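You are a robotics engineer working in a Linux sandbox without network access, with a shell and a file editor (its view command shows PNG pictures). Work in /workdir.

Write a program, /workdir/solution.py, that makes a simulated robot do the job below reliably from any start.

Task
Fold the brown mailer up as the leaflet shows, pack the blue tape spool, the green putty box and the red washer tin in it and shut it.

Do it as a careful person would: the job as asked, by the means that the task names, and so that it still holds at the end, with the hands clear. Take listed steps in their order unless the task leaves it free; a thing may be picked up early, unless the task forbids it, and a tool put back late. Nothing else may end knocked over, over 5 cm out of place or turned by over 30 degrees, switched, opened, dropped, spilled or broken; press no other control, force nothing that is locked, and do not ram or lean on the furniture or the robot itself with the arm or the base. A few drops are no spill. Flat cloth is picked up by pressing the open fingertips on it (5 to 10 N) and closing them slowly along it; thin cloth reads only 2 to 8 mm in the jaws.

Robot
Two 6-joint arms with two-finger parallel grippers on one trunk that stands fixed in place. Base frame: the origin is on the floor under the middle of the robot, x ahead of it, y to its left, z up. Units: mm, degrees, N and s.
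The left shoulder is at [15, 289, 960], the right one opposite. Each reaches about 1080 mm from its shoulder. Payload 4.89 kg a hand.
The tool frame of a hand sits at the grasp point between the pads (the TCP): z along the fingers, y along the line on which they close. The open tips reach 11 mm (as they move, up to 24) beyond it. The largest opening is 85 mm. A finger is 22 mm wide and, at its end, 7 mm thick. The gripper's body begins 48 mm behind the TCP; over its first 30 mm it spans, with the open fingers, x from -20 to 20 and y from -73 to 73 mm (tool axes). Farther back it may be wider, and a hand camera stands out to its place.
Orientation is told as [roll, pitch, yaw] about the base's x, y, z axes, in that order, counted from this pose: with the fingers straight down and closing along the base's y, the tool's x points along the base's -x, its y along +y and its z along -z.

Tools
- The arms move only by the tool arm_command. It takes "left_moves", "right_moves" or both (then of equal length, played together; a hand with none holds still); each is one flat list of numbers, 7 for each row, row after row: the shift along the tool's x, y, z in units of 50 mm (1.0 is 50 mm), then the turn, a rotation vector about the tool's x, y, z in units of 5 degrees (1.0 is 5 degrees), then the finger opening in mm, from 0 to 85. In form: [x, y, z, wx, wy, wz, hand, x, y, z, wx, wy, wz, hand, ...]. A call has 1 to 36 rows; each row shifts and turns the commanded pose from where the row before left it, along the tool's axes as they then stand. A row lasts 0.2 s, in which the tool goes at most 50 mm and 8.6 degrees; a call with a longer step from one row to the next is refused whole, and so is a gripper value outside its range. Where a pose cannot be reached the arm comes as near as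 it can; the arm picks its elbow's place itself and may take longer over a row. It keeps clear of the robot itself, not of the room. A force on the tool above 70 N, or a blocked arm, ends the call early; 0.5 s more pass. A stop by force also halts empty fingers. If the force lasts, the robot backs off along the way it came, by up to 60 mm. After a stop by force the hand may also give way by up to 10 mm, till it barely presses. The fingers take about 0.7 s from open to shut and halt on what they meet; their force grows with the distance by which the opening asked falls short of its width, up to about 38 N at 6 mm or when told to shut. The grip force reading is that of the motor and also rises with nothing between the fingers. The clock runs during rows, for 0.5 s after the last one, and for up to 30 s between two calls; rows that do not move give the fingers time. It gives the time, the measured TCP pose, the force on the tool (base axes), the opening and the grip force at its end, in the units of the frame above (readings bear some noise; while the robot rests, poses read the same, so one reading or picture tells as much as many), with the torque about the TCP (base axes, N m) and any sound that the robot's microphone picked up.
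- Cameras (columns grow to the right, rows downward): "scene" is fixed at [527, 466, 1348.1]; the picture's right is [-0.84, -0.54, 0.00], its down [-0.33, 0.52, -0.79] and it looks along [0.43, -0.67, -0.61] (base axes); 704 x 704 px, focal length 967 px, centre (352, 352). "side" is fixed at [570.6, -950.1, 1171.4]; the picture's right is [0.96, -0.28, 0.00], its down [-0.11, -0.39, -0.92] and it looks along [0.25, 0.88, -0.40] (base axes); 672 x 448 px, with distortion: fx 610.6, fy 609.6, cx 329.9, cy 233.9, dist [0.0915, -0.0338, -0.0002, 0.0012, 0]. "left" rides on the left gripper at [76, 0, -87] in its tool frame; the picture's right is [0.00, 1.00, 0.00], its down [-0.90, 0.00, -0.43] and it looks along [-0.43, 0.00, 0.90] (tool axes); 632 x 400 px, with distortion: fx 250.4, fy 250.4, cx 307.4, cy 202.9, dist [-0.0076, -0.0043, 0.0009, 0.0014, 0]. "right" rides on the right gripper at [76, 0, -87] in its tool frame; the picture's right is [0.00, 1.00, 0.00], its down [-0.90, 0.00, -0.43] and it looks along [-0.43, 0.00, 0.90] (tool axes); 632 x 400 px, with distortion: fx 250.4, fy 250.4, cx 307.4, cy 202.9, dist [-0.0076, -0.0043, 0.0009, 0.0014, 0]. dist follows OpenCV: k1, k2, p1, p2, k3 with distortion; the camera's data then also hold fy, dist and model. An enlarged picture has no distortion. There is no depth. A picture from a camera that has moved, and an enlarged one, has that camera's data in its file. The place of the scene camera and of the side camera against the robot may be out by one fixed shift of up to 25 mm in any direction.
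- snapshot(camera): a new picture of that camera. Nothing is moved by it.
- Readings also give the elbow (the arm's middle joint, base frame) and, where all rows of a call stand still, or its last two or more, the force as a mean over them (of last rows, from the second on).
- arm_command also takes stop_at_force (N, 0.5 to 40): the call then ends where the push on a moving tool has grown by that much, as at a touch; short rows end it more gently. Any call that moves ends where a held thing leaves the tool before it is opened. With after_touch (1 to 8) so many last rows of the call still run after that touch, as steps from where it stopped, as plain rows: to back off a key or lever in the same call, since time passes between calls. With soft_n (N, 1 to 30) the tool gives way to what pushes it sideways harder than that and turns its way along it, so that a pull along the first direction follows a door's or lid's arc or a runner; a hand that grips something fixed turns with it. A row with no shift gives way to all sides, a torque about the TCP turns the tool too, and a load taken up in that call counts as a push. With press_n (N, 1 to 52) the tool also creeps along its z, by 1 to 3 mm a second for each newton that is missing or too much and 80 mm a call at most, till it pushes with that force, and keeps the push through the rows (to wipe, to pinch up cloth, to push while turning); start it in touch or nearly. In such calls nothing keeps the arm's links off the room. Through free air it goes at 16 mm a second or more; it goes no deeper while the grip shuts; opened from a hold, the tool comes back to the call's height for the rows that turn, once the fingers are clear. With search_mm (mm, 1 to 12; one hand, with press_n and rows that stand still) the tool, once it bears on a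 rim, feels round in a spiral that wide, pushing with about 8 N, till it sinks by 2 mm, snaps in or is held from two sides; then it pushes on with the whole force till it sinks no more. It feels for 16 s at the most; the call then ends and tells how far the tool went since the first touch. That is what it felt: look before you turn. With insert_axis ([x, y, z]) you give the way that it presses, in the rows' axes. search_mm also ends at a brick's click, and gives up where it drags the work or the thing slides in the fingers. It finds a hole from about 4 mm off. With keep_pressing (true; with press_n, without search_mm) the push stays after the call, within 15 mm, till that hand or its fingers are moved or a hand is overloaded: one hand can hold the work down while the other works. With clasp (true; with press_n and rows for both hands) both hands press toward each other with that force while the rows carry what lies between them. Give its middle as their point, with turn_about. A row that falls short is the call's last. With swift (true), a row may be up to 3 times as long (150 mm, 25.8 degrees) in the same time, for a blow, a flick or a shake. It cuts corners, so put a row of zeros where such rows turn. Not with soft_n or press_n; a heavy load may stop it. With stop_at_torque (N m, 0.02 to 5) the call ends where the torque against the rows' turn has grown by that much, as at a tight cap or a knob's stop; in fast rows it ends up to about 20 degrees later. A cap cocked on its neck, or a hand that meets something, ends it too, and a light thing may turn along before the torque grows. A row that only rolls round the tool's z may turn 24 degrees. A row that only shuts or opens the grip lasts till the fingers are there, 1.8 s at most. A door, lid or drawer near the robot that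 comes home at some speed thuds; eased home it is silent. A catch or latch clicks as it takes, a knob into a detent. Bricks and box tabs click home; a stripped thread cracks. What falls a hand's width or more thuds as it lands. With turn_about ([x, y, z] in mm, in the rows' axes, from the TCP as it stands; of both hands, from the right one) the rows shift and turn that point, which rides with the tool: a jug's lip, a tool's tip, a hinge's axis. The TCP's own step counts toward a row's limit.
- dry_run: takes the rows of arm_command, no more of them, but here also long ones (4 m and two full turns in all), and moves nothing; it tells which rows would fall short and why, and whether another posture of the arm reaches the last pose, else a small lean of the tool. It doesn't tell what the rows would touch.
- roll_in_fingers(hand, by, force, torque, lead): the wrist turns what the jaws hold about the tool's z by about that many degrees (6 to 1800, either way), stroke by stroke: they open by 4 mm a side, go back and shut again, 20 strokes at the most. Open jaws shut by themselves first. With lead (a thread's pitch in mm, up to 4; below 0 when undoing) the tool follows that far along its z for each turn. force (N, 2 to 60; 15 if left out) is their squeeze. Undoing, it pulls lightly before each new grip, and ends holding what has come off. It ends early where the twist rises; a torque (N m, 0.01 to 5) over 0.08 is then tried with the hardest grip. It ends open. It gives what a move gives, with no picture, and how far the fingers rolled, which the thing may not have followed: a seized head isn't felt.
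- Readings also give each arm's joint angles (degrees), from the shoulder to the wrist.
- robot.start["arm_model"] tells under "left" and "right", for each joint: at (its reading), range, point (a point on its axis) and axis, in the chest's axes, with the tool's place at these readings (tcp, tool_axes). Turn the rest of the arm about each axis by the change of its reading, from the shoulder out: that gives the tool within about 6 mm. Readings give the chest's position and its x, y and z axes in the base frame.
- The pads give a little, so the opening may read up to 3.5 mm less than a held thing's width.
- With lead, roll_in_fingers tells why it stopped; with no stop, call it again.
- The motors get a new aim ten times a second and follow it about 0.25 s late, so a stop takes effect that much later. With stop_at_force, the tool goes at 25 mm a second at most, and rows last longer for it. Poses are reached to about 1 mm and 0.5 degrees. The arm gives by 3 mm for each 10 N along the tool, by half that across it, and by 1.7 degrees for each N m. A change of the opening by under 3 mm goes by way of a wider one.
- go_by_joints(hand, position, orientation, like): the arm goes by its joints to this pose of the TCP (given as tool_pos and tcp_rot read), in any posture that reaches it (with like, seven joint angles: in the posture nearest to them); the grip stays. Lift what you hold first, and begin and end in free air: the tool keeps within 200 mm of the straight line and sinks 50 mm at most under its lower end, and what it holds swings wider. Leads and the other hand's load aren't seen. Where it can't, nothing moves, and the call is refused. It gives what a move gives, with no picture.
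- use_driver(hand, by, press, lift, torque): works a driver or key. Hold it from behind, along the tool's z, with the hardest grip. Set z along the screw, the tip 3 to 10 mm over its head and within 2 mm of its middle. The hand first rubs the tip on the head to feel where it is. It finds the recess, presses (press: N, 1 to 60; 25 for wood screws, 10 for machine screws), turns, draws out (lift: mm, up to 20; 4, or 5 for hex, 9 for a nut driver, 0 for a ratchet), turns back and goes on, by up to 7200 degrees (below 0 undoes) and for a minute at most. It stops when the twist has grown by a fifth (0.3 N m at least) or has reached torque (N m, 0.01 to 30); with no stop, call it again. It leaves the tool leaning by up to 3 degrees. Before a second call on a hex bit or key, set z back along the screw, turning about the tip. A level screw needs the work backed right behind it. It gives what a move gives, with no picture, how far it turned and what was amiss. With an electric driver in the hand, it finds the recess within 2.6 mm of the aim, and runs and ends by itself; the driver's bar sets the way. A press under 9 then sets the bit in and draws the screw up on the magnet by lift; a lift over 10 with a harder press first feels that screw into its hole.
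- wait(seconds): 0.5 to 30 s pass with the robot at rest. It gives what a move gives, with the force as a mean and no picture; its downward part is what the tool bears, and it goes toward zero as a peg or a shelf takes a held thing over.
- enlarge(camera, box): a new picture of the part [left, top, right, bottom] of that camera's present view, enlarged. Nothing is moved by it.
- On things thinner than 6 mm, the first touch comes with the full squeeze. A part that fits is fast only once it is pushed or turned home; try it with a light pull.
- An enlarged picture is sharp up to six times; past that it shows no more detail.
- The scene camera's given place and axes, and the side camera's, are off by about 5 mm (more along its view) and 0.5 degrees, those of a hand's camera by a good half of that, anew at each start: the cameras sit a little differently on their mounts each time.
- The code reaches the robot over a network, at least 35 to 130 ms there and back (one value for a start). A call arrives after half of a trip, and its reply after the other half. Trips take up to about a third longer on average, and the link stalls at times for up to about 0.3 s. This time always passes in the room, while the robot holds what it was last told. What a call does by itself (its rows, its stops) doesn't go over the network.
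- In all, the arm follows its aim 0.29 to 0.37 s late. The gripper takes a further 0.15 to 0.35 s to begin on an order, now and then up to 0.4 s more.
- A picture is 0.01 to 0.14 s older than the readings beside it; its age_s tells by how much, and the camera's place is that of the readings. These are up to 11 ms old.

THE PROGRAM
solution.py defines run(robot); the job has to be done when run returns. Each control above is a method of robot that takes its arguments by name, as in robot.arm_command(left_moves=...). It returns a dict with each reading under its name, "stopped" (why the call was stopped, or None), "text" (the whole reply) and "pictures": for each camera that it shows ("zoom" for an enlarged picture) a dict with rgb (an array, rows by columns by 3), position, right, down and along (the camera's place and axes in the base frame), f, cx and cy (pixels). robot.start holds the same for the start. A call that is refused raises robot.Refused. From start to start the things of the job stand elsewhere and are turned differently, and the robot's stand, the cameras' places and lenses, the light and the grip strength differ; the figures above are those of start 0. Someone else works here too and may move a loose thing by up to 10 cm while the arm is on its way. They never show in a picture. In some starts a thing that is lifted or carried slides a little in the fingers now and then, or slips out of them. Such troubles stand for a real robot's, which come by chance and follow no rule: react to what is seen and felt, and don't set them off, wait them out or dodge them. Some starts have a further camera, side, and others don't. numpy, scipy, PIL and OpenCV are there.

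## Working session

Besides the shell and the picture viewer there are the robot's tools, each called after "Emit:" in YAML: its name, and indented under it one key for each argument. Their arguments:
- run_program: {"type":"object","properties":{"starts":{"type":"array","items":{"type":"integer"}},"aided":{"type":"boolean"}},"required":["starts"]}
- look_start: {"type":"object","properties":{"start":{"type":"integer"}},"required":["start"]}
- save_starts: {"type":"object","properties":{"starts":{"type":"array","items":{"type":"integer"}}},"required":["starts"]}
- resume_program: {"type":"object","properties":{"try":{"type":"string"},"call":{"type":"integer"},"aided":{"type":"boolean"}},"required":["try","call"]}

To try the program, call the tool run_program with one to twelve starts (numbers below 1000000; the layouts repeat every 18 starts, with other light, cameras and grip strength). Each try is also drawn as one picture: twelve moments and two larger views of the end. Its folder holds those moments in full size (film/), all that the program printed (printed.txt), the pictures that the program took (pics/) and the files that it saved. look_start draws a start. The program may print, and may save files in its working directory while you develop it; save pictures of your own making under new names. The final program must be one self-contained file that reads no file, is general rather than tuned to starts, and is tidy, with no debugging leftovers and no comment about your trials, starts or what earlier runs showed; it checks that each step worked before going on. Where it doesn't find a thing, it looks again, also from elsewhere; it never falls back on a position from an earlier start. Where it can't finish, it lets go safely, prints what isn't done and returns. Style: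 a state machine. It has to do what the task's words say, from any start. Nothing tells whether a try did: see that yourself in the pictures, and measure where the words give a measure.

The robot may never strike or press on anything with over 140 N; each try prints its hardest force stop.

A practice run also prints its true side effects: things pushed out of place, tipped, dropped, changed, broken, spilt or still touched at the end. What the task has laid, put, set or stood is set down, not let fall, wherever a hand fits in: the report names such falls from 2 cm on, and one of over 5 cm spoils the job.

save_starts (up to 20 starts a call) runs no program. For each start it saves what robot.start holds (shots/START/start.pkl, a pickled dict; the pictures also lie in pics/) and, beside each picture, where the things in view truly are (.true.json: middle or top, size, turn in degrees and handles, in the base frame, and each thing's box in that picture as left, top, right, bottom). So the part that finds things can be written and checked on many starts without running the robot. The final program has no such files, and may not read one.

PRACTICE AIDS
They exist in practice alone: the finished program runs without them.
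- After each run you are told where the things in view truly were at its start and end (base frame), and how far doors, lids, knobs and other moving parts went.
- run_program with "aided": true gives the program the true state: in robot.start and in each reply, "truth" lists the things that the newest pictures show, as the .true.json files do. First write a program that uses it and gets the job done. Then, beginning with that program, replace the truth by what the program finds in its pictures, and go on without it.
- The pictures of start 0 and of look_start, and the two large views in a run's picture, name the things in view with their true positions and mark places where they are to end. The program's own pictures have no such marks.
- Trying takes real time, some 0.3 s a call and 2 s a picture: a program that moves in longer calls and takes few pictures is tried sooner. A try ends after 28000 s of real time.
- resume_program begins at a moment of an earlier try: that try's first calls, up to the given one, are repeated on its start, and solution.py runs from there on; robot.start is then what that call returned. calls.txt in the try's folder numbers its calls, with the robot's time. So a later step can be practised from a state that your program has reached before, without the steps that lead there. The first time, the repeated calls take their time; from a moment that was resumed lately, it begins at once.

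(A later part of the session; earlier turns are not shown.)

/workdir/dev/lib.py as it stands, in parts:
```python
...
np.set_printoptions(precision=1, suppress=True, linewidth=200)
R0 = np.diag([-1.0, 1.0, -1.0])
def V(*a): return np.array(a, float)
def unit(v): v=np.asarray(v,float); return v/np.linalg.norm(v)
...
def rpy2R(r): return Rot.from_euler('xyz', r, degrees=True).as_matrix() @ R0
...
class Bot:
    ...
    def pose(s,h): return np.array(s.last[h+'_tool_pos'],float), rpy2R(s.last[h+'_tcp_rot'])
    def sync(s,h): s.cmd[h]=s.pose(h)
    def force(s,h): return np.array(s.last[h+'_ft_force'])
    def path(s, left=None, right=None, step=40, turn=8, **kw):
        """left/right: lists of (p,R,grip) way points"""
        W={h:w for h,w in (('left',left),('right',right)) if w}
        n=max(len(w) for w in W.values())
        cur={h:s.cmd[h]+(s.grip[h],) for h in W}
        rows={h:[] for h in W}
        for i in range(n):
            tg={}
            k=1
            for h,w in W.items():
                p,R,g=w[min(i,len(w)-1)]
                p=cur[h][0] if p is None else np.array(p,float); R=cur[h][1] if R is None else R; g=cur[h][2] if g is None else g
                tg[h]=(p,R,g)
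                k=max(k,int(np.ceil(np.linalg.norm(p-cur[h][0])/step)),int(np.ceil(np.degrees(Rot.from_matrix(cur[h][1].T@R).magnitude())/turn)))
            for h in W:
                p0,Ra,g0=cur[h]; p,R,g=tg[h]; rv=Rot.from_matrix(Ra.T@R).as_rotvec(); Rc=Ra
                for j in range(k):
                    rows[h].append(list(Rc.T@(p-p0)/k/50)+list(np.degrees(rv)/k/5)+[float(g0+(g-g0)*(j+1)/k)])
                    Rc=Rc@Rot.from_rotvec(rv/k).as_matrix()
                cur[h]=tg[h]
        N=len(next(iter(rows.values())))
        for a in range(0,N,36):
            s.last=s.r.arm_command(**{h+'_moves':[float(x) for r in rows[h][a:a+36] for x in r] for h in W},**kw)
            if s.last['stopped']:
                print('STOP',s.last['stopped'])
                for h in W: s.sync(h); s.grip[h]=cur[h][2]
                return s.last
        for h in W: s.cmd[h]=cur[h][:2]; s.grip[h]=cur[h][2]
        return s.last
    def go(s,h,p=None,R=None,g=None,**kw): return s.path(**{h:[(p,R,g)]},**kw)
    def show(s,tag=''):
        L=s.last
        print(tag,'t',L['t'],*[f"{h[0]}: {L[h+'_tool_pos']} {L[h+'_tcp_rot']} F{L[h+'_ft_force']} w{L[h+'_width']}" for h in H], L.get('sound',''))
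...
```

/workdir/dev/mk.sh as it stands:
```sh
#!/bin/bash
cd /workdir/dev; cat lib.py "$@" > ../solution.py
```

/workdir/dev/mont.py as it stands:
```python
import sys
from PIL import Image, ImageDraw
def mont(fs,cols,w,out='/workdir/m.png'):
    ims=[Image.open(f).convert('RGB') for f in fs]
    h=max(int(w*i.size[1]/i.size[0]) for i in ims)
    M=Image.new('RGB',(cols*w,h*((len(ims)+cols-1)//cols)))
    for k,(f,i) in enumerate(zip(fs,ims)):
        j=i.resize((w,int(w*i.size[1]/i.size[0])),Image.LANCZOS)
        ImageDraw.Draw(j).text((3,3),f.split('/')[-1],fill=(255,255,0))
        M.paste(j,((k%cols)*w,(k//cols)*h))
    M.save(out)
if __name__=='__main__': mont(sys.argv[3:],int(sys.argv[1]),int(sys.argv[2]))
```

View /workdir/m.png

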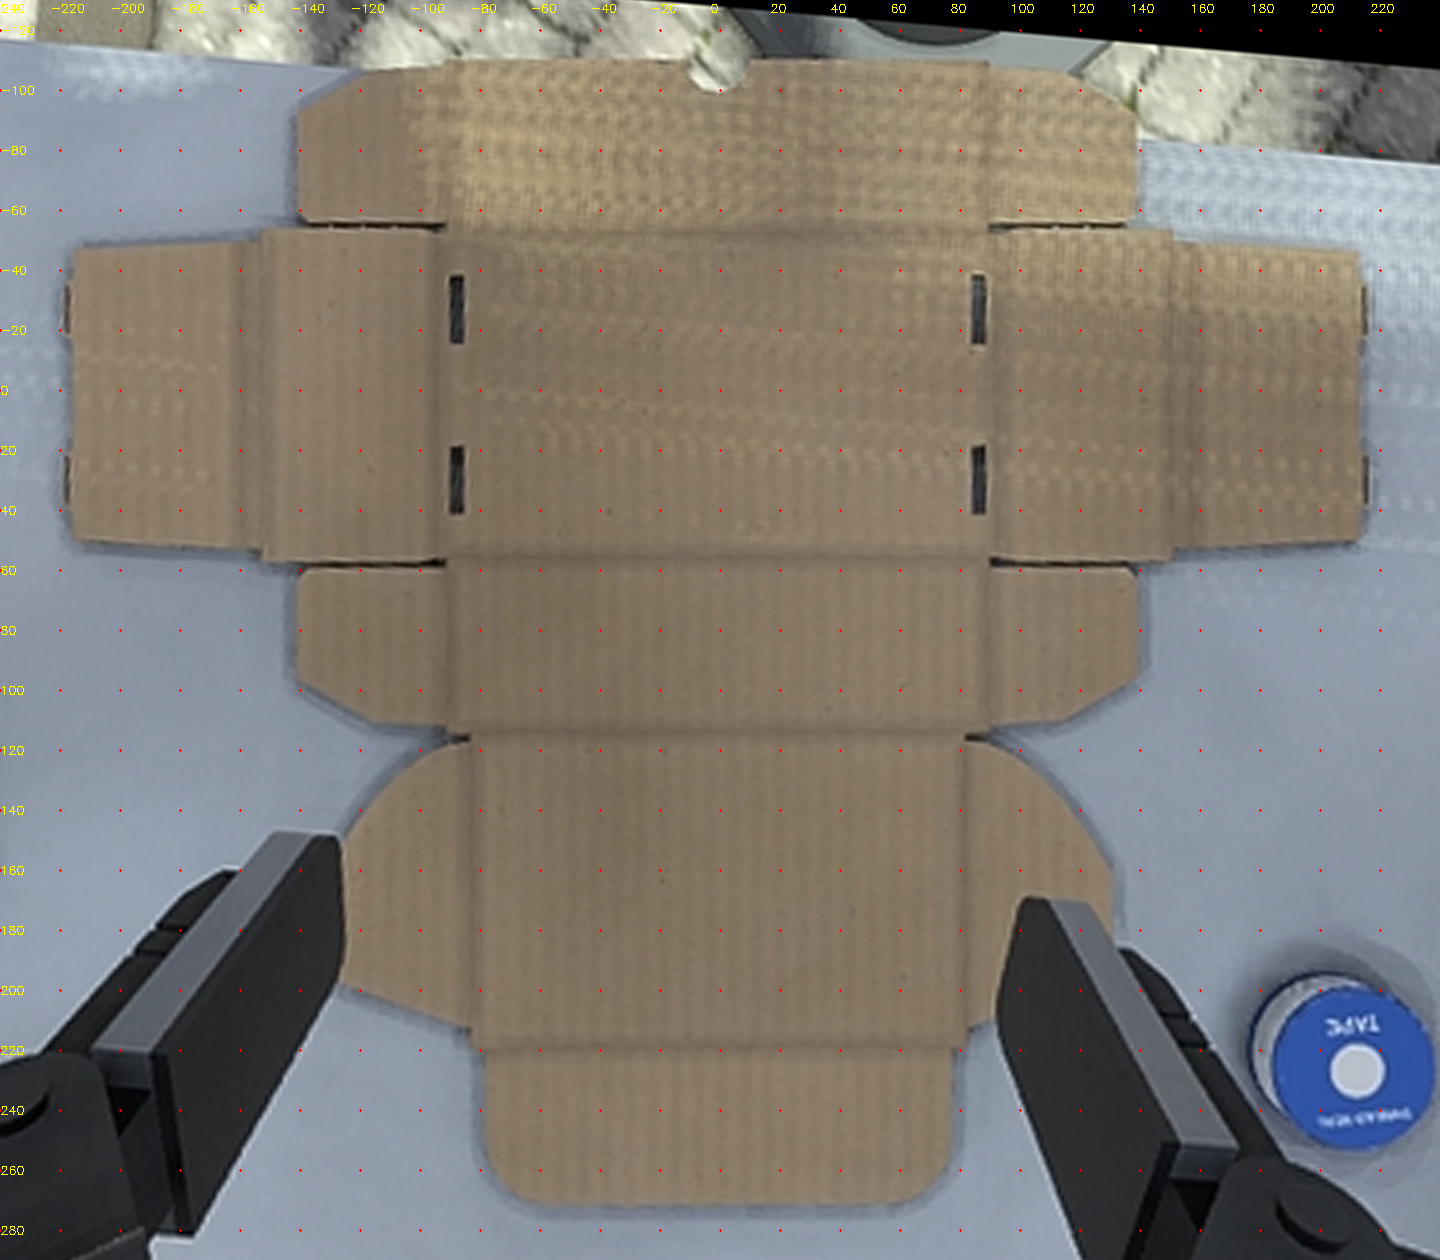

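```bash
cd /workdir/dev; python3 - <<'E'
s=open('lib.py').read()
a=s.index("    def show(s"); 
s=s[:a]+'''    def show(s,tag='',hs=H):
        L=s.last
        print(tag,'t',L['t'],*[f"{h[0]}: {L[h+'_tool_pos']} {L[h+'_tcp_rot']} F{L[h+'_ft_force']} w{L[h+'_width']}" for h in hs], *[l for l in L['text'].split('\\n') if 'sound' in l or 'short' in l])
        if 'truth' in L: parts(L)
def parts(r,pr=True):
    T={t['name'].replace('brown mailer ',''):t for t in r['truth']}
    if pr: print('      T',T['brown mailer']['centre'],T['brown mailer']['yaw'],T['brown mailer']['tilt'],' '.join(''.join(w[0] for w in n.split())+'=%d'%t['now'] for n,t in sorted(T.items()) if 'now' in t and t['now']!=0))
    return T
'''
open('lib.py','w').write(s)
E
cat > e2.py <<'E'
def run(robot):
    b=Bot(robot)
    c=V(754,-132,720)
    RL=rpy2R([-30,0,0]); RR=rpy2R([0,0,0])
    def tcp(tip,R): return tip-24*R[:,2]
    b.path(left=[(tcp(c+V(20,60,150),RL),RL,0),(tcp(c+V(20,60,15),RL),RL,0)],right=[(tcp(c+V(-128,-45,150),RR),RR,0),(tcp(c+V(-128,-45,10),RR),RR,0)])
    b.show()
    b.go('left',tcp(c+V(20,60,-5),RL),stop_at_force=12); b.show('pin')
    b.go('right',tcp(c+V(-128,-45,-5),RR),stop_at_force=3); b.show('table')
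    robot.enlarge(camera='side',box=[200,150,450,400])
    z=b.pose('right')[0][2]
    p=tcp(c+V(-128,-45,0),RR); p[2]=z+1
    b.go('right',p); b.show('up')
    b.go('right',p+V(10,0,0),stop_at_force=4,step=2); b.show('edge')
    p=b.pose('right')[0]
    for a in (10,20,30,40,50,60):
        q=p+V(57.5*(1-np.cos(np.radians(a)))+1,0,57.5*np.sin(np.radians(a)))
        b.go('right',q); b.show(a,['right'])
    robot.enlarge(camera='side',box=[200,150,450,400])
    q=q+V(-20,0,0); b.go('right',q); b.show('release',['right'])
    b.last=robot.wait(seconds=3); b.show('wait',['right'])
    for u in (-75,-65,-55,-45,-35):
        b.path(right=[(tcp(c+V(-130,-45,35),RR),None,None),(tcp(c+V(u,-45,35),RR),None,None)]); b.show(u,['right'])
        b.go('right',tcp(c+V(-130,-45,35),RR)); b.show('  rel',['right'])
    b.last=robot.wait(seconds=10); b.show('wait',['right'])
E
./mk.sh e2.py
```

```text
(no output)
```

Emit:
run_program:
  starts: [11]
  aided: true

```text
start 11: the program ran to its end; ended at 44 s after 26 calls; force stops 0; side effects: kit box is still touched; picture: runs/004_start11/film.png
truly, at the start (base frame, mm): brown mailer middle [754.0, -132.0, 721.0], turned -90.0 degrees; blue tape spool middle [941.0, 178.0, 728.0], turned -83.0 degrees; brown mailer inside top [758.0, -132.0, 723.0], turned -90.0 degrees; green putty box middle [895.0, -365.0, 729.0], turned -50.0 degrees; red washer tin middle [926.0, 70.0, 728.0], turned 70.0 degrees; brown mailer right front ear middle [671.0, -245.0, 721.0], turned to -0.0 degrees (shut 90.0, open 0.0); brown mailer right wall top middle [752.0, -287.0, 721.0], turned to 0.0 degrees (shut 90.0, open 0.0); brown mailer right outer wall middle [753.0, -255.0, 721.0], turned to -0.0 degrees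 (shut 90.0, open 0.0); brown mailer right inner wall middle [752.0, -319.0, 721.0], turned to 0.0 degrees (shut 90.0, open 0.0); brown mailer front wall middle [671.0, -131.0, 721.0], turned to 0.0 degrees (shut 90.0, open 0.0); brown mailer right back ear middle [834.0, -246.0, 721.0], turned to 0.0 degrees (shut 90.0, open 0.0); brown mailer left front ear middle [673.0, -18.0, 721.0], turned to -0.0 degrees (shut 90.0, open 0.0); brown mailer left inner wall middle [755.0, 55.0, 721.0], turned to 0.0 degrees (shut 90.0, open 0.0); brown mailer left wall top middle [755.0, 23.0, 721.0], turned to 0.0 degrees (shut 90.0, open 0.0); brown mailer back wall middle [837.0, -133.0, 721.0], turned to -0.0 degrees (shut 90.0, open 0.0); brown mailer left outer wall middle [754.0, -10.0, 721.0], turned to -0.0 degrees (shut 90.0, open 0.0)
truly, at the end (base frame, mm): brown mailer middle [760.0, -132.0, 721.0], turned -89.0 degrees; blue tape spool middle [941.0, 178.0, 728.0], turned -83.0 degrees; brown mailer inside top [764.0, -132.0, 723.0], turned -89.0 degrees; green putty box middle [895.0, -365.0, 729.0], turned -50.0 degrees; red washer tin middle [926.0, 70.0, 728.0], turned 70.0 degrees; brown mailer left outer wall middle [758.0, -10.0, 722.0], turned to 0.0 degrees (shut 90.0, open 0.0); brown mailer left back ear middle [840.0, -18.0, 722.0], turned to 0.0 degrees (shut 90.0, open 0.0); brown mailer left wall top middle [758.0, 22.0, 722.0], turned to -0.0 degrees (shut 90.0, open 0.0); brown mailer front wall middle [677.0, -133.0, 722.0], turned to 0.1 degrees (shut 90.0, open 0.0); brown mailer back wall middle [843.0, -131.0, 721.0], turned to 0.0 degrees (shut 90.0, open 0.0); brown mailer right front ear middle [679.0, -247.0, 722.0], turned to 0.0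 degrees (shut 90.0, open 0.0); brown mailer left front ear middle [677.0, -20.0, 722.0], turned to 0.0 degrees (shut 90.0, open 0.0); brown mailer left inner wall middle [757.0, 54.0, 722.0], turned to -0.0 degrees (shut 90.0, open 0.0); brown mailer left lid wing middle [923.0, -27.0, 722.0], turned to 0.0 degrees (shut 90.0, open 0.0); brown mailer right outer wall middle [761.0, -255.0, 722.0], turned to 0.0 degrees (shut 90.0, open 0.0); brown mailer lid middle [924.0, -131.0, 721.0], turned to -0.0 degrees (shut 90.0, open 0.0)
truly, parts that move: brown mailer right front ear turns from 90 (shut) to 0 (open) degrees: -0 at the start, -0 to -0 on the way, 0 at the end; brown mailer right wall top turns from 90 (shut) to 0 (open) degrees: 0 at the start, 0 to 0 on the way, -0 at the end; brown mailer right outer wall turns from 90 (shut) to 0 (open) degrees: -0 at the start, -0 to -0 on the way, 0 at the end; brown mailer right inner wall turns from 90 (shut) to 0 (open) degrees: 0 at the start, 0 to 0 on the way, 0 at the end; brown mailer front wall turns from 90 (shut) to 0 (open) degrees: 0 at the start, 0 to 0.1 on the way, 0.1 at the end; brown mailer right back ear turns from 90 (shut) to 0 (open) degrees: 0 at the start, 0 to 0 on the way, 0 at the end; brown mailer left front ear turns from 90 (shut) to 0 (open) degrees: -0 at the start, -0 to -0 on the way, 0 at the end; brown mailer left inner wall turns from 90 (shut) to 0 (open) degrees: 0 at the start, 0 to 0 on the way, -0 at the end
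-59.5, 745.7] [-30.1, 0.1, 0.1] F[-0.8, 0.4, 0.5] w0.1 r: [636.4, -176.5, 745.5] [-0.1, 0.0, -0.1] F[-1.8, -1.4, 0.3] w0.0
      T [758.0, -132.0, 721.0] -89.0 0 
10 t 10.5 r: [639.2, -176.0, 755.1] [-0.1, 0.0, -0.1] F[1.1, 0.2, -0.5] w0.0
      T [759.0, -132.0, 721.0] -89.0 0 fw=0
20 t 11.4 r: [641.5, -175.7, 764.8] [-0.1, 0.0, -0.1] F[0.9, -0.2, 0.0] w0.0
      T [759.0, -132.0, 721.0] -89.0 0 fw=0
30 t 12.4 r: [645.3, -176.0, 773.6] [-0.1, 0.0, -0.1] F[-0.2, 0.6, 0.0] w0.0
      T [759.0, -132.0, 721.0] -89.0 0 fw=0
40 t 13.4 r: [650.6, -176.5, 782.2] [-0.1, 0.0, -0.1] F[0.2, 0.6, 0.2] w0.0
      T [759.0, -132.0, 721.0] -89.0 0 fw=0
50 t 14.4 r: [657.5, -175.7, 788.6] [-0.1, 0.0, -0.1] F[0.1, 0.3, -1.1] w0.0
      T [759.0, -132.0, 721.0] -89.0 0 fw=0
60 t 15.3 r: [666.6, -176.2, 794.8] [-0.1, 0.0, -0.1] F[0.3, 0.4, -0.7] w0.0
      T [759.0, -132.0, 721.0] -89.0 0 fw=0
release t 16.4 r: [647.0, -176.8, 794.9] [-0.1, -0.1, -0.1] F[0.8, 0.2, 0.2] w0.0
      T [759.0, -132.0, 721.0] -89.0 0 fw=0
wait t 20.1 r: [647.1, -176.8, 795.0] [-0.1, 0.0, -0.1] F[0.5, 0.3, -0.2] w0.0
      T [759.0, -132.0, 721.0] -89.0 0 fw=0
-75 t 21.4 r: [677.2, -175.7, 779.0] [-0.1, 0.1, -0.1] F[0.0, -0.4, -0.7] w0.0
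      T [759.0, -132.0, 721.0] -89.0 0 fw=0
  rel t 22.7 r: [623.6, -176.3, 778.5] [-0.1, -0.1, -0.1] F[-0.3, -0.2, -0.4] w0.0
      T [759.0, -132.0, 721.0] -89.0 0 fw=0
-65 t 24.0 r: [689.7, -176.5, 778.8] [-0.1, 0.1, -0.1] F[-0.8, 0.1, -0.8] w0.0
      T [759.0, -132.0, 721.0] -89.0 0 fw=0
  rel t 25.2 r: [623.9, -176.8, 778.1] [-0.1, -0.1, -0.1] F[0.2, 0.7, 0.1] w0.0
      T [759.0, -132.0, 722.0] -89.0 0 fw=0
-55 t 26.6 r: [697.7, -176.9, 777.1] [-0.1, 0.2, -0.1] F[-0.4, 0.7, -0.1] w0.0
      T [759.0, -132.0, 721.0] -89.0 0 fw=0
  rel t 27.7 r: [625.2, -177.6, 776.3] [-0.1, -0.2, -0.1] F[0.2, -1.3, -0.5] w0.0
      T [759.0, -132.0, 721.0] -89.0 0 fw=0
-45 t 29.3 r: [710.3, -175.8, 778.1] [-0.1, 0.1, -0.1] F[-0.6, 0.1, 0.3] w0.0
      T [759.0, -132.0, 721.0] -89.0 0 fw=0
  rel t 30.6 r: [624.5, -178.0, 777.1] [-0.1, -0.1, -0.1] F[-0.8, -0.2, 0.4] w0.0
      T [759.0, -132.0, 721.0] -89.0 0 fw=0
-35 t 32.2 r: [720.2, -176.8, 778.0] [-0.1, 0.2, -0.1] F[0.2, 0.1, 1.0] w0.0
      T [759.0, -132.0, 721.0] -89.0 0 fw=0
  rel t 33.6 r: [624.3, -176.3, 778.0] [-0.1, -0.2, -0.1] F[-0.3, 0.1, -0.2] w0.0
      T [760.0, -132.0, 721.0] -89.0 0 fw=0
wait t 44.2 r: [624.2, -176.2, 778.1] [-0.1, 0.0, -0.1] F[0.0, 1.1, 0.5] w0.0
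      T [760.0, -132.0, 721.0] -89.0 0 fw=0
```

```bash
cd /workdir; d=$(ls -d runs/* | tail -1); cut -c1-250 $d/printed.txt; python3 dev/mont.py 2 600 $d/pics/*zoom.png
```

```text
 t 3.4 l: [774.2, -60.0, 754.6] [-30.1, 0.1, 0.1] F[-0.3, 1.0, 1.0] w0.1 r: [626.1, -175.6, 755.2] [-0.1, 0.0, -0.1] F[-0.9, -0.1, 0.9] w0.0
      T [754.0, -132.0, 721.0] -90.0 0 
STOP stopped in row 1 (left hand): the force on the tool changed by as much as was asked; the commanded pose now lies on the row's line, as far along as the tool got
pin t 5.0 l: [774.2, -59.5, 745.4] [-30.2, 0.1, 0.1] F[-0.4, -1.0, 2.6] w0.1 r: [626.2, -175.8, 755.1] [-0.1, 0.0, -0.1] F[0.6, 0.2, -0.1] w0.0
      T [754.0, -132.0, 721.0] -90.0 0 
STOP stopped in row 1 (right hand): the force on the tool changed by as much as was asked; the commanded pose now lies on the row's line, as far along as the tool got
table t 6.7 l: [774.1, -59.5, 745.7] [-30.1, 0.1, 0.1] F[1.0, -0.9, 1.7] w0.1 r: [625.8, -175.7, 744.0] [-0.1, 0.0, -0.1] F[0.3, 1.0, 0.7] w0.0
      T [754.0, -132.0, 721.0] -90.0 0 
up t 7.8 l: [774.1, -59.5, 745.7] [-30.1, 0.1, 0.1] F[0.3, 0.2, 0.6] w0.1 r: [626.5, -176.4, 744.9] [-0.1, 0.0, -0.1] F[-1.1, 0.5, -0.3] w0.0
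      T [754.0, -132.0, 721.0] -90.0 0 
edge t 9.5 l: [774.2, -59.5, 745.7] [-30.1, 0.1, 0.1] F[-0.8, 0.4, 0.5] w0.1 r: [636.4, -176.5, 745.5] [-0.1, 0.0, -0.1] F[-1.8, -1.4, 0.3] w0.0
      T [758.0, -132.0, 721.0] -89.0 0 
10 t 10.5 r: [639.2, -176.0, 755.1] [-0.1, 0.0, -0.1] F[1.1, 0.2, -0.5] w0.0
      T [759.0, -132.0, 721.0] -89.0 0 fw=0
20 t 11.4 r: [641.5, -175.7, 764.8] [-0.1, 0.0, -0.1] F[0.9, -0.2, 0.0] w0.0
      T [759.0, -132.0, 721.0] -89.0 0 fw=0
30 t 12.4 r: [645.3, -176.0, 773.6] [-0.1, 0.0, -0.1] F[-0.2, 0.6, 0.0] w0.0
      T [759.0, -132.0, 721.0] -89.0 0 fw=0
40 t 13.4 r: [650.6, -176.5, 782.2] [-0.1, 0.0, -0.1] F[0.2, 0.6, 0.2] w0.0
      T [759.0, -132.0, 721.0] -89.0 0 fw=0
50 t 14.4 r: [657.5, -175.7, 788.6] [-0.1, 0.0, -0.1] F[0.1, 0.3, -1.1] w0.0
      T [759.0, -132.0, 721.0] -89.0 0 fw=0
60 t 15.3 r: [666.6, -176.2, 794.8] [-0.1, 0.0, -0.1] F[0.3, 0.4, -0.7] w0.0
      T [759.0, -132.0, 721.0] -89.0 0 fw=0
release t 16.4 r: [647.0, -176.8, 794.9] [-0.1, -0.1, -0.1] F[0.8, 0.2, 0.2] w0.0
      T [759.0, -132.0, 721.0] -89.0 0 fw=0
wait t 20.1 r: [647.1, -176.8, 795.0] [-0.1, 0.0, -0.1] F[0.5, 0.3, -0.2] w0.0
      T [759.0, -132.0, 721.0] -89.0 0 fw=0
-75 t 21.4 r: [677.2, -175.7, 779.0] [-0.1, 0.1, -0.1] F[0.0, -0.4, -0.7] w0.0
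      T [759.0, -132.0, 721.0] -89.0 0 fw=0
  rel t 22.7 r: [623.6, -176.3, 778.5] [-0.1, -0.1, -0.1] F[-0.3, -0.2, -0.4] w0.0
      T [759.0, -132.0, 721.0] -89.0 0 fw=0
-65 t 24.0 r: [689.7, -176.5, 778.8] [-0.1, 0.1, -0.1] F[-0.8, 0.1, -0.8] w0.0
      T [759.0, -132.0, 721.0] -89.0 0 fw=0
  rel t 25.2 r: [623.9, -176.8, 778.1] [-0.1, -0.1, -0.1] F[0.2, 0.7, 0.1] w0.0
      T [759.0, -132.0, 722.0] -89.0 0 fw=0
-55 t 26.6 r: [697.7, -176.9, 777.1] [-0.1, 0.2, -0.1] F[-0.4, 0.7, -0.1] w0.0
      T [759.0, -132.0, 721.0] -89.0 0 fw=0
  rel t 27.7 r: [625.2, -177.6, 776.3] [-0.1, -0.2, -0.1] F[0.2, -1.3, -0.5] w0.0
      T [759.0, -132.0, 721.0] -89.0 0 fw=0
-45 t 29.3 r: [710.3, -175.8, 778.1] [-0.1, 0.1, -0.1] F[-0.6, 0.1, 0.3] w0.0
      T [759.0, -132.0, 721.0] -89.0 0 fw=0
  rel t 30.6 r: [624.5, -178.0, 777.1] [-0.1, -0.1, -0.1] F[-0.8, -0.2, 0.4] w0.0
      T [759.0, -132.0, 721.0] -89.0 0 fw=0
-35 t 32.2 r: [720.2, -176.8, 778.0] [-0.1, 0.2, -0.1] F[0.2, 0.1, 1.0] w0.0
      T [759.0, -132.0, 721.0] -89.0 0 fw=0
  rel t 33.6 r: [624.3, -176.3, 778.0] [-0.1, -0.2, -0.1] F[-0.3, 0.1, -0.2] w0.0
      T [760.0, -132.0, 721.0] -89.0 0 fw=0
wait t 44.2 r: [624.2, -176.2, 778.1] [-0.1, 0.0, -0.1] F[0.0, 1.1, 0.5] w0.0
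      T [760.0, -132.0, 721.0] -89.0 0 fw=0
```

```bash
cd /workdir/dev; python3 - <<'E'
s=open('lib.py').read()
s=s.replace("R0 = np.diag","_log=open('log.txt','a')\ndef print(*a): _log.write(' '.join(str(x) for x in a)+'\\n'); _log.flush()\nR0 = np.diag",1)
s=s.replace("print('STOP',s.last['stopped'])","print('STOP',s.last['stopped'][:90])")
open('lib.py','w').write(s)
s=open('e2.py').read()
s=s.replace("b.show('pin')","b.show('pin',['left']); b.last=robot.arm_command(left_moves=[0]*7*5,press_n=15,keep_pressing=True); b.show('pin',['left'])")
s=s.replace("b.go('right',p+V(10,0,0),stop_at_force=4,step=2); b.show('edge')","b.go('right',p+V(10,0,0),stop_at_force=4,step=2); b.show('edge');b.go('right',b.cmd['right'][0]+V(1,0,0)); b.show('edge')")
s=s.replace("(10,20,30,40,50,60)","(5,10,20,30,40,50,60)")
open('e2.py','w').write(s)
E
./mk.sh e2.py; cat > /workdir/dev/last.sh <<'E'
#!/bin/bash
cd /workdir; d=$(ls -d runs/* | tail -1); echo $d $(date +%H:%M); cut -c1-${1:-220} $d/log.txt | awk '/^      T/{sub(/^ +/," "); printf "%s",$0; next}{printf "\n%s",$0}'; echo; tail -5 $d/printed.txt | cut -c1-300
E
chmod +x last.sh
```

```text
(no output)
```

Emit:
run_program:
  starts: [11]
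  aided: true

```text
start 11: the program ran to its end; ended at 50 s after 29 calls; force stops 0; side effects: kit box is still touched; picture: runs/005_start11/film.png
truly, at the start (base frame, mm): brown mailer middle [754.0, -132.0, 721.0], turned -90.0 degrees; blue tape spool middle [941.0, 178.0, 728.0], turned -83.0 degrees; brown mailer inside top [758.0, -132.0, 723.0], turned -90.0 degrees; green putty box middle [895.0, -365.0, 729.0], turned -50.0 degrees; red washer tin middle [926.0, 70.0, 728.0], turned 70.0 degrees; brown mailer right front ear middle [671.0, -245.0, 721.0], turned to -0.0 degrees (shut 90.0, open 0.0); brown mailer right wall top middle [752.0, -287.0, 721.0], turned to 0.0 degrees (shut 90.0, open 0.0); brown mailer right outer wall middle [753.0, -255.0, 721.0], turned to -0.0 degrees (shut 90.0, open 0.0); brown mailer right inner wall middle [752.0, -319.0, 721.0], turned to 0.0 degrees (shut 90.0, open 0.0); brown mailer front wall middle [671.0, -131.0, 721.0], turned to 0.0 degrees (shut 90.0, open 0.0); brown mailer right back ear middle [834.0, -246.0, 721.0], turned to 0.0 degrees (shut 90.0, open 0.0); brown mailer left front ear middle [673.0, -18.0, 721.0], turned to -0.0 degrees (shut 90.0, open 0.0); brown mailer left inner wall middle [755.0, 55.0, 721.0], turned to 0.0 degrees (shut 90.0, open 0.0); brown mailer left wall top middle [755.0, 23.0, 721.0], turned to 0.0 degrees (shut 90.0, open 0.0); brown mailer back wall middle [837.0, -133.0, 721.0], turned to -0.0 degrees (shut 90.0, open 0.0); brown mailer left outer wall middle [754.0, -10.0, 721.0], turned to -0.0 degrees (shut 90.0, open 0.0)
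truly, at the end (base frame, mm): brown mailer middle [756.0, -135.0, 721.0], turned -90.0 degrees; blue tape spool middle [941.0, 178.0, 728.0], turned -83.0 degrees; brown mailer inside top [760.0, -135.0, 723.0], turned -90.0 degrees; green putty box middle [895.0, -365.0, 729.0], turned -50.0 degrees; red washer tin middle [926.0, 70.0, 728.0], turned 70.0 degrees; brown mailer left outer wall middle [755.0, -12.0, 722.0], turned to 0.0 degrees (shut 90.0, open 0.0); brown mailer left back ear middle [837.0, -20.0, 722.0], turned to 0.0 degrees (shut 90.0, open 0.0); brown mailer front wall middle [673.0, -135.0, 722.0], turned to 1.0 degrees (shut 90.0, open 0.0); brown mailer left wall top middle [755.0, 20.0, 722.0], turned to -0.0 degrees (shut 90.0, open 0.0); brown mailer back wall middle [839.0, -134.0, 721.0], turned to 0.0 degrees (shut 90.0, open 0.0); brown mailer right front ear middle [675.0, -249.0, 722.0], turned to 0.0 degrees (shut 90.0, open 0.0); brown mailer left front ear middle [674.0, -22.0, 722.0], turned to 0.0 degrees (shut 90.0, open 0.0); brown mailer left inner wall middle [755.0, 52.0, 722.0], turned to -0.0 degrees (shut 90.0, open 0.0); brown mailer left lid wing middle [921.0, -30.0, 721.0], turned to 0.0 degrees (shut 90.0, open 0.0); brown mailer lid middle [921.0, -134.0, 722.0], turned to -0.0 degrees (shut 90.0, open 0.0); brown mailer right outer wall middle [757.0, -257.0, 722.0], turned to 0.0 degrees (shut 90.0, open 0.0)
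truly, parts that move: brown mailer right front ear turns from 90 (shut) to 0 (open) degrees: -0 at the start, -0 to -0 on the way, 0 at the end; brown mailer right wall top turns from 90 (shut) to 0 (open) degrees: 0 at the start, 0 to 0 on the way, -0 at the end; brown mailer right outer wall turns from 90 (shut) to 0 (open) degrees: -0 at the start, -0 to 0.1 on the way, 0 at the end; brown mailer right inner wall turns from 90 (shut) to 0 (open) degrees: 0 at the start, 0 to 0 on the way, 0 at the end; brown mailer front wall turns from 90 (shut) to 0 (open) degrees: 0 at the start, 0 to 2.9 on the way, 1 at the end; brown mailer right back ear turns from 90 (shut) to 0 (open) degrees: 0 at the start, 0 to 0 on the way, 0 at the end; brown mailer left front ear turns from 90 (shut) to 0 (open) degrees: -0 at the start, -0 to -0 on the way, 0 at the end; brown mailer left inner wall turns from 90 (shut) to 0 (open) degrees: 0 at the start, 0 to 0 on the way, -0 at the end
```

```bash
cd /workdir; dev/last.sh
```

```text
runs/005_start11 18:21

 t 3.4 l: [773.7, -60.2, 754.7] [-30.0, -0.2, -0.1] F[-0.4, 1.0, 1.3] w0.1 r: [626.3, -175.7, 755.6] [-0.1, 0.0, -0.1] F[-1.0, -0.1, 0.9] w0.0 T [754.0, -132.0, 721.0] -90.0 0 
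STOP stopped in row 1 (left hand): the force on the tool changed by as much as was asked; the c
pin t 5.1 l: [774.1, -60.0, 745.5] [-30.0, -0.2, -0.1] F[0.4, -1.6, 2.1] w0.1 T [754.0, -132.0, 721.0] -90.0 0 
pin t 6.9 l: [774.7, -61.4, 744.5] [-30.1, -0.4, -0.1] F[-1.1, 4.9, 14.8] w0.1 T [754.0, -133.0, 721.0] -90.0 0 
STOP stopped in row 1 (right hand): the force on the tool changed by as much as was asked; the 
table t 8.5 l: [774.7, -61.4, 744.5] [-30.1, -0.4, -0.1] F[-2.0, 5.7, 14.7] w0.1 r: [625.3, -175.5, 744.0] [-0.1, 0.0, -0.1] F[-0.2, 0.5, -0.1] w0.0 T [754.0, -133.0, 721.0] -90.0 0 
up t 9.6 l: [774.8, -61.5, 744.5] [-30.1, -0.4, -0.1] F[-1.6, 5.4, 14.4] w0.1 r: [627.5, -177.7, 745.3] [0.0, 0.0, -0.1] F[0.3, 0.5, 0.2] w0.0 T [754.0, -133.0, 721.0] -90.0 0 
STOP stopped in row 5 (right hand): the force on the tool changed by as much as was asked; the 
edge t 11.2 l: [775.3, -62.0, 744.5] [-30.1, -0.5, 0.0] F[-0.3, 3.3, 13.3] w0.1 r: [631.5, -176.9, 745.0] [-0.1, 0.0, -0.1] F[0.4, 0.3, 0.9] w0.0 T [756.0, -134.0, 721.0] -90.0 0 fw=0 row=0
edge t 12.2 l: [775.3, -62.0, 744.5] [-30.2, -0.5, 0.0] F[-0.4, 3.7, 13.4] w0.1 r: [632.9, -176.7, 744.5] [-0.1, 0.1, -0.1] F[-2.0, -1.5, 0.0] w0.0 T [756.0, -134.0, 721.0] -90.0 0 row=0
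5 t 13.1 r: [633.6, -177.0, 747.6] [-0.2, 0.3, -0.1] F[-2.7, -1.1, -0.8] w0.0 T [756.0, -134.0, 721.0] -90.0 0 fw=2
10 t 14.2 r: [634.8, -176.9, 753.7] [-0.1, 0.0, -0.1] F[-0.2, -0.1, -0.2] w0.0 T [756.0, -134.0, 721.0] -90.0 0 fw=1
20 t 15.2 r: [637.0, -177.1, 764.6] [-0.1, 0.0, -0.1] F[0.2, -0.9, -0.9] w0.0 T [756.0, -134.0, 721.0] -90.0 0 fw=1
30 t 16.2 r: [641.5, -176.4, 773.2] [-0.1, 0.0, -0.1] F[-0.3, 0.1, 0.1] w0.0 T [756.0, -134.0, 721.0] -90.0 0 fw=1
40 t 17.1 r: [647.9, -176.8, 780.8] [-0.1, 0.0, -0.1] F[-0.3, -0.5, 0.7] w0.0 T [756.0, -134.0, 721.0] -90.0 0 fw=1
50 t 18.1 r: [655.2, -177.0, 788.6] [-0.1, 0.0, -0.1] F[0.1, -0.2, -0.5] w0.0 T [756.0, -134.0, 721.0] -90.0 0 fw=1
60 t 19.1 r: [662.4, -177.0, 794.2] [-0.1, 0.0, -0.1] F[-0.3, -0.1, -0.5] w0.0 T [756.0, -134.0, 721.0] -90.0 0 fw=1
release t 20.1 r: [642.1, -176.6, 793.9] [-0.1, -0.1, -0.1] F[-0.2, 0.0, 0.6] w0.0 T [756.0, -134.0, 721.0] -90.0 0 fw=1
wait t 23.8 r: [642.1, -176.5, 794.1] [-0.1, 0.0, -0.1] F[0.0, 0.7, 0.6] w0.0 T [756.0, -134.0, 721.0] -90.0 0 fw=1
-75 t 25.1 r: [679.2, -177.4, 778.8] [-0.1, 0.1, -0.1] F[-0.8, -0.5, 0.6] w0.0 T [756.0, -134.0, 721.0] -90.0 0 fw=1
  rel t 26.3 r: [624.0, -177.7, 778.0] [-0.1, -0.2, -0.1] F[-0.2, 0.2, 0.7] w0.0 T [756.0, -134.0, 721.0] -90.0 0 fw=1
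-65 t 27.7 r: [687.6, -177.6, 778.1] [-0.1, 0.1, -0.1] F[-0.4, -0.4, 0.2] w0.0 T [756.0, -134.0, 721.0] -90.0 0 fw=1
  rel t 28.8 r: [624.8, -177.7, 776.7] [-0.1, -0.2, -0.1] F[0.6, -0.6, -0.2] w0.0 T [756.0, -134.0, 721.0] -90.0 0 fw=1
-55 t 30.2 r: [700.1, -175.6, 778.4] [-0.1, 0.2, -0.1] F[0.2, 0.9, -0.2] w0.0 T [756.0, -134.0, 721.0] -90.0 0 fw=1
  rel t 32.2 r: [625.4, -179.1, 779.4] [-0.1, 0.0, -0.1] F[0.0, -0.8, -0.3] w0.0 T [756.0, -134.0, 721.0] -90.0 0 fw=1
-45 t 34.7 r: [709.9, -178.1, 779.1] [-0.1, 0.0, -0.1] F[-0.2, 0.1, -0.2] w0.0 T [756.0, -134.0, 721.0] -90.0 0 fw=1
  rel t 36.0 r: [624.4, -177.3, 778.5] [-0.1, -0.2, -0.1] F[0.0, 0.0, 0.9] w0.0 T [756.0, -134.0, 721.0] -90.0 0 fw=1
-35 t 37.6 r: [719.3, -178.0, 777.3] [-0.1, 0.2, -0.1] F[0.3, 0.1, -0.2] w0.0 T [756.0, -135.0, 721.0] -90.0 0 fw=1
  rel t 38.9 r: [623.9, -177.3, 777.4] [-0.1, -0.2, -0.1] F[-0.2, 1.3, -0.5] w0.0 T [756.0, -135.0, 721.0] -90.0 0 fw=1
wait t 49.5 r: [624.3, -177.3, 777.3] [-0.1, 0.0, -0.1] F[-0.7, 0.5, 0.2] w0.0 T [756.0, -135.0, 721.0] -90.0 0 fw=1
```

```bash
cd /workdir/dev; python3 - <<'E'
s=open('lib.py').read()
s=s.replace("""        rows={h:[] for h in W}
""","""        rows={h:[] for h in W}; via={h:[s.cmd[h]] for h in W}
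""")
s=s.replace("""                    Rc=Rc@Rot.from_rotvec(rv/k).as_matrix()
""","""                    Rc=Rc@Rot.from_rotvec(rv/k).as_matrix(); via[h].append((p0+(p-p0)*(j+1)/k,Rc))
""")
s=s.replace("""                for h in W: s.sync(h); s.grip[h]=cur[h][2]
""","""                import re
                m=re.search(r'row (\\d+)',s.last['stopped'])
                for h in W:
                    s.sync(h); s.grip[h]=cur[h][2]
                    if m and "row's line" in s.last['stopped']:
                        i=a+int(m.group(1)); pa,pb=via[h][i-1][0],via[h][i][0]; d=pb-pa
                        if np.linalg.norm(d)>1e-6: s.cmd[h]=(pa+unit(d)*(unit(d)@(s.cmd[h][0]-pa)),via[h][i][1])
                        else: s.cmd[h]=via[h][i]
""")
s=s.replace("s.last['stopped'][:90]","s.last['stopped'][:40]")
open('lib.py','w').write(s)
E
cat > e2.py <<'E'
def run(robot):
    b=Bot(robot)
    c=V(754,-132,720)
    RL=rpy2R([-20,0,0]); RR=rpy2R([0,0,0])
    def tcp(tip,R): return tip-24*R[:,2]
    b.path(left=[(tcp(c+V(-10,50,150),RL),RL,0),(tcp(c+V(-10,50,15),RL),RL,0)],right=[(tcp(c+V(-128,-45,150),RR),RR,0),(tcp(c+V(-128,-45,10),RR),RR,0)])
    b.go('left',tcp(c+V(-10,50,-5),RL),stop_at_force=5); b.show('pin',['left'])
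    b.go('left',b.cmd['left'][0]+V(0,0,-8)); b.show('pin',['left'])
    b.go('right',tcp(c+V(-128,-45,-5),RR),stop_at_force=3); b.show('table',['right'])
    p=b.cmd['right'][0]+V(0,0,0.3)
    b.go('right',p+V(10,0,0),stop_at_force=4,step=2); b.show('edge',['right'])
    for i in range(3): b.go('right',b.cmd['right'][0]+V(1,0,0)); b.show('edge')
    p=b.cmd['right'][0]
    for a in (3,6,10,20,30,40):
        q=p+V(57.5*(1-np.cos(np.radians(a))),0,57.5*np.sin(np.radians(a)))
        b.go('right',q); b.show(a,['right'])
    robot.enlarge(camera='side',box=[200,150,450,400])
    q=q+V(-20,0,0); b.go('right',q); b.show('release',['right'])
    b.last=robot.wait(seconds=3); b.show('wait',['right'])
    if parts(b.last,0)['front wall']['now']<8: return
    b.go('right',tcp(c+V(-130,-45,5),RR)); b.go('right',tcp(c+V(-105,-45,5),RR));b.show('low',['right'])
E
./mk.sh e2.py
```

```text
(no output)
```

Emit:
run_program:
  starts: [11]
  aided: true

```text
start 11: the program ran to its end; ended at 22 s after 17 calls; force stops 0; side effects: kit box is still touched; picture: runs/006_start11/film.png
truly, at the start (base frame, mm): brown mailer middle [754.0, -132.0, 721.0], turned -90.0 degrees; blue tape spool middle [941.0, 178.0, 728.0], turned -83.0 degrees; brown mailer inside top [758.0, -132.0, 723.0], turned -90.0 degrees; green putty box middle [895.0, -365.0, 729.0], turned -50.0 degrees; red washer tin middle [926.0, 70.0, 728.0], turned 70.0 degrees; brown mailer right front ear middle [671.0, -245.0, 721.0], turned to -0.0 degrees (shut 90.0, open 0.0); brown mailer right wall top middle [752.0, -287.0, 721.0], turned to 0.0 degrees (shut 90.0, open 0.0); brown mailer right outer wall middle [753.0, -255.0, 721.0], turned to -0.0 degrees (shut 90.0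, open 0.0); brown mailer right inner wall middle [752.0, -319.0, 721.0], turned to 0.0 degrees (shut 90.0, open 0.0); brown mailer front wall middle [671.0, -131.0, 721.0], turned to 0.0 degrees (shut 90.0, open 0.0); brown mailer right back ear middle [834.0, -246.0, 721.0], turned to 0.0 degrees (shut 90.0, open 0.0); brown mailer left front ear middle [673.0, -18.0, 721.0], turned to -0.0 degrees (shut 90.0, open 0.0); brown mailer left inner wall middle [755.0, 55.0, 721.0], turned to 0.0 degrees (shut 90.0, open 0.0); brown mailer left wall top middle [755.0, 23.0, 721.0], turned to 0.0 degrees (shut 90.0, open 0.0); brown mailer back wall middle [837.0, -133.0, 721.0], turned to -0.0 degrees (shut 90.0, open 0.0); brown mailer left outer wall middle [754.0, -10.0, 721.0], turned to -0.0 degrees (shut 90.0, open 0.0)
truly, at the end (base frame, mm): brown mailer middle [757.0, -132.0, 721.0], turned -90.0 degrees; blue tape spool middle [941.0, 178.0, 728.0], turned -83.0 degrees; brown mailer inside top [761.0, -132.0, 723.0], turned -90.0 degrees; green putty box middle [895.0, -365.0, 729.0], turned -50.0 degrees; red washer tin middle [926.0, 70.0, 728.0], turned 70.0 degrees; brown mailer left outer wall middle [756.0, -9.0, 722.0], turned to 0.0 degrees (shut 90.0, open 0.0); brown mailer front wall middle [674.0, -132.0, 722.0], turned to 0.0 degrees (shut 90.0, open 0.0); brown mailer left front ear middle [675.0, -19.0, 722.0], turned to 0.0 degrees (shut 90.0, open 0.0); brown mailer left wall top middle [756.0, 23.0, 722.0], turned to -0.0 degrees (shut 90.0, open 0.0); brown mailer right front ear middle [676.0, -246.0, 722.0], turned to 0.0 degrees (shut 90.0, open 0.0); brown mailer left back ear middle [838.0, -18.0, 722.0], turned to 0.0 degrees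 (shut 90.0, open 0.0); brown mailer back wall middle [840.0, -131.0, 721.0], turned to -0.0 degrees (shut 90.0, open 0.0); brown mailer left inner wall middle [756.0, 55.0, 722.0], turned to -0.0 degrees (shut 90.0, open 0.0); brown mailer right outer wall middle [758.0, -254.0, 722.0], turned to 0.0 degrees (shut 90.0, open 0.0); brown mailer right wall top middle [758.0, -287.0, 722.0], turned to -0.0 degrees (shut 90.0, open 0.0); brown mailer left lid wing middle [921.0, -27.0, 722.0], turned to 0.0 degrees (shut 90.0, open 0.0)
truly, parts that move: brown mailer right front ear turns from 90 (shut) to 0 (open) degrees: -0 at the start, -0 to -0 on the way, 0 at the end; brown mailer right wall top turns from 90 (shut) to 0 (open) degrees: 0 at the start, 0 to 0 on the way, -0 at the end; brown mailer right outer wall turns from 90 (shut) to 0 (open) degrees: -0 at the start, -0 to -0 on the way, 0 at the end; brown mailer right inner wall turns from 90 (shut) to 0 (open) degrees: 0 at the start, 0 to 0 on the way, 0 at the end; brown mailer front wall turns from 90 (shut) to 0 (open) degrees: 0 at the start, 0 to 0.1 on the way, 0 at the end; brown mailer right back ear turns from 90 (shut) to 0 (open) degrees: 0 at the start, 0 to 0 on the way, 0 at the end; brown mailer left front ear turns from 90 (shut) to 0 (open) degrees: -0 at the start, -0 to -0 on the way, 0 at the end; brown mailer left inner wall turns from 90 (shut) to 0 (open) degrees: 0 at the start, 0 to 0 on the way, -0 at the end
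```

```bash
cd /workdir; dev/last.sh
```

```text
runs/006_start11 18:23

STOP stopped in row 1 (left hand): the force 
pin t 4.8 l: [743.8, -74.7, 746.5] [-20.0, -0.1, -0.2] F[-0.7, 0.8, 2.3] w0.1 T [754.0, -132.0, 721.0] -90.0 0 fw=0
pin t 5.8 l: [743.7, -74.6, 745.8] [-20.1, -0.3, -0.2] F[-3.6, 1.9, 14.1] w0.1 T [754.0, -132.0, 721.0] -90.0 0 fw=0
STOP stopped in row 1 (right hand): the force
table t 7.3 r: [625.4, -178.8, 744.0] [-0.1, -0.2, -0.1] F[0.0, 0.5, 0.2] w0.1 T [754.0, -132.0, 721.0] -90.0 0 fw=0
STOP stopped in row 5 (right hand): the force
edge t 8.9 r: [630.0, -178.7, 743.9] [-0.1, -0.2, -0.1] F[0.1, -0.3, 0.1] w0.1 T [754.0, -132.0, 721.0] -90.0 0 
edge t 9.9 l: [743.6, -74.4, 746.8] [-20.1, -0.2, -0.2] F[-0.8, -0.3, 0.2] w0.1 r: [631.0, -178.6, 743.9] [0.0, -0.1, -0.1] F[-1.4, 0.8, 2.2] w0.1 T [754.0, -132.0, 721.0] -90.0 0 
edge t 10.8 l: [743.6, -74.5, 746.9] [-20.1, -0.2, -0.2] F[-0.2, 0.4, -0.2] w0.1 r: [632.1, -179.0, 743.7] [0.0, -0.1, -0.1] F[-2.7, 0.4, 1.3] w0.1 T [755.0, -132.0, 721.0] -90.0 0 
edge t 11.8 l: [743.7, -74.5, 746.9] [-20.1, -0.2, -0.2] F[-0.1, 0.9, 0.6] w0.1 r: [634.5, -178.7, 743.8] [-0.1, -0.2, -0.1] F[-1.4, -1.2, 2.5] w0.1 T [757.0, -132.0, 721.0] -90.0 0 
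3 t 12.8 r: [633.8, -178.0, 745.7] [-0.1, -0.2, -0.1] F[0.4, 0.5, 0.2] w0.1 T [757.0, -132.0, 721.0] -90.0 0 
6 t 13.7 r: [633.8, -177.9, 749.0] [-0.1, -0.2, -0.1] F[-0.6, -0.5, 0.5] w0.1 T [757.0, -132.0, 721.0] -90.0 0 
10 t 14.7 r: [634.3, -178.8, 753.5] [-0.1, -0.2, -0.1] F[-0.9, 0.7, -0.1] w0.1 T [757.0, -132.0, 721.0] -90.0 0 
20 t 15.7 r: [636.3, -178.3, 762.6] [-0.1, -0.3, -0.1] F[0.5, -0.3, 0.1] w0.1 T [757.0, -132.0, 721.0] -90.0 0 
30 t 16.6 r: [641.4, -178.8, 772.0] [-0.1, -0.2, -0.1] F[-0.2, -0.3, -0.5] w0.1 T [757.0, -132.0, 721.0] -90.0 0 
40 t 17.6 r: [647.4, -178.8, 780.4] [-0.1, -0.2, -0.1] F[-0.1, 0.0, -0.2] w0.1 T [757.0, -132.0, 721.0] -90.0 0 
release t 18.7 r: [626.6, -178.4, 780.4] [-0.1, -0.3, -0.1] F[0.2, -0.3, -0.1] w0.1 T [757.0, -132.0, 721.0] -90.0 0 
wait t 22.4 r: [626.8, -178.5, 780.5] [-0.1, -0.2, -0.1] F[0.2, 0.3, 0.2] w0.1 T [757.0, -132.0, 721.0] -90.0 0 
```

```bash
cd /workdir/dev; cat > e2.py <<'E'
def run(robot):
    b=Bot(robot)
    c=V(754,-132,720)
    RL=rpy2R([-20,0,0]); RR=rpy2R([0,0,0])
    def tcp(tip,R): return tip-24*R[:,2]
    b.path(left=[(tcp(c+V(-10,30,150),RL),RL,0),(tcp(c+V(-10,30,8),RL),RL,0)],right=[(tcp(c+V(-128,-45,150),RR),RR,0),(tcp(c+V(-128,-45,10),RR),RR,0)])
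    b.last=robot.arm_command(left_moves=[0]*7*8,press_n=35,keep_pressing=True); b.show('pin',['left'])
    b.go('right',tcp(c+V(-128,-45,0),RR)); b.show('table',['right'])
    b.go('right',tcp(c+V(-122,-45,0),RR)); b.show('edge',['right'])
    for i in range(7):
        b.go('right',b.cmd['right'][0]+V(1,0,0)); b.show('edge')
        if b.force('right')[0]<-9: break
    p=b.cmd['right'][0]
    for a in (3,6,10,20,30,40):
        q=p+V(57.5*(1-np.cos(np.radians(a))),0,57.5*np.sin(np.radians(a)))
        b.go('right',q); b.show(a,['right'])
    robot.enlarge(camera='side',box=[200,150,450,400])
    q=q+V(-20,0,0); b.go('right',q); b.show('release',['right'])
    b.last=robot.wait(seconds=3); b.show('wait',['right'])
E
./mk.sh e2.py
```

```text
(no output)
```

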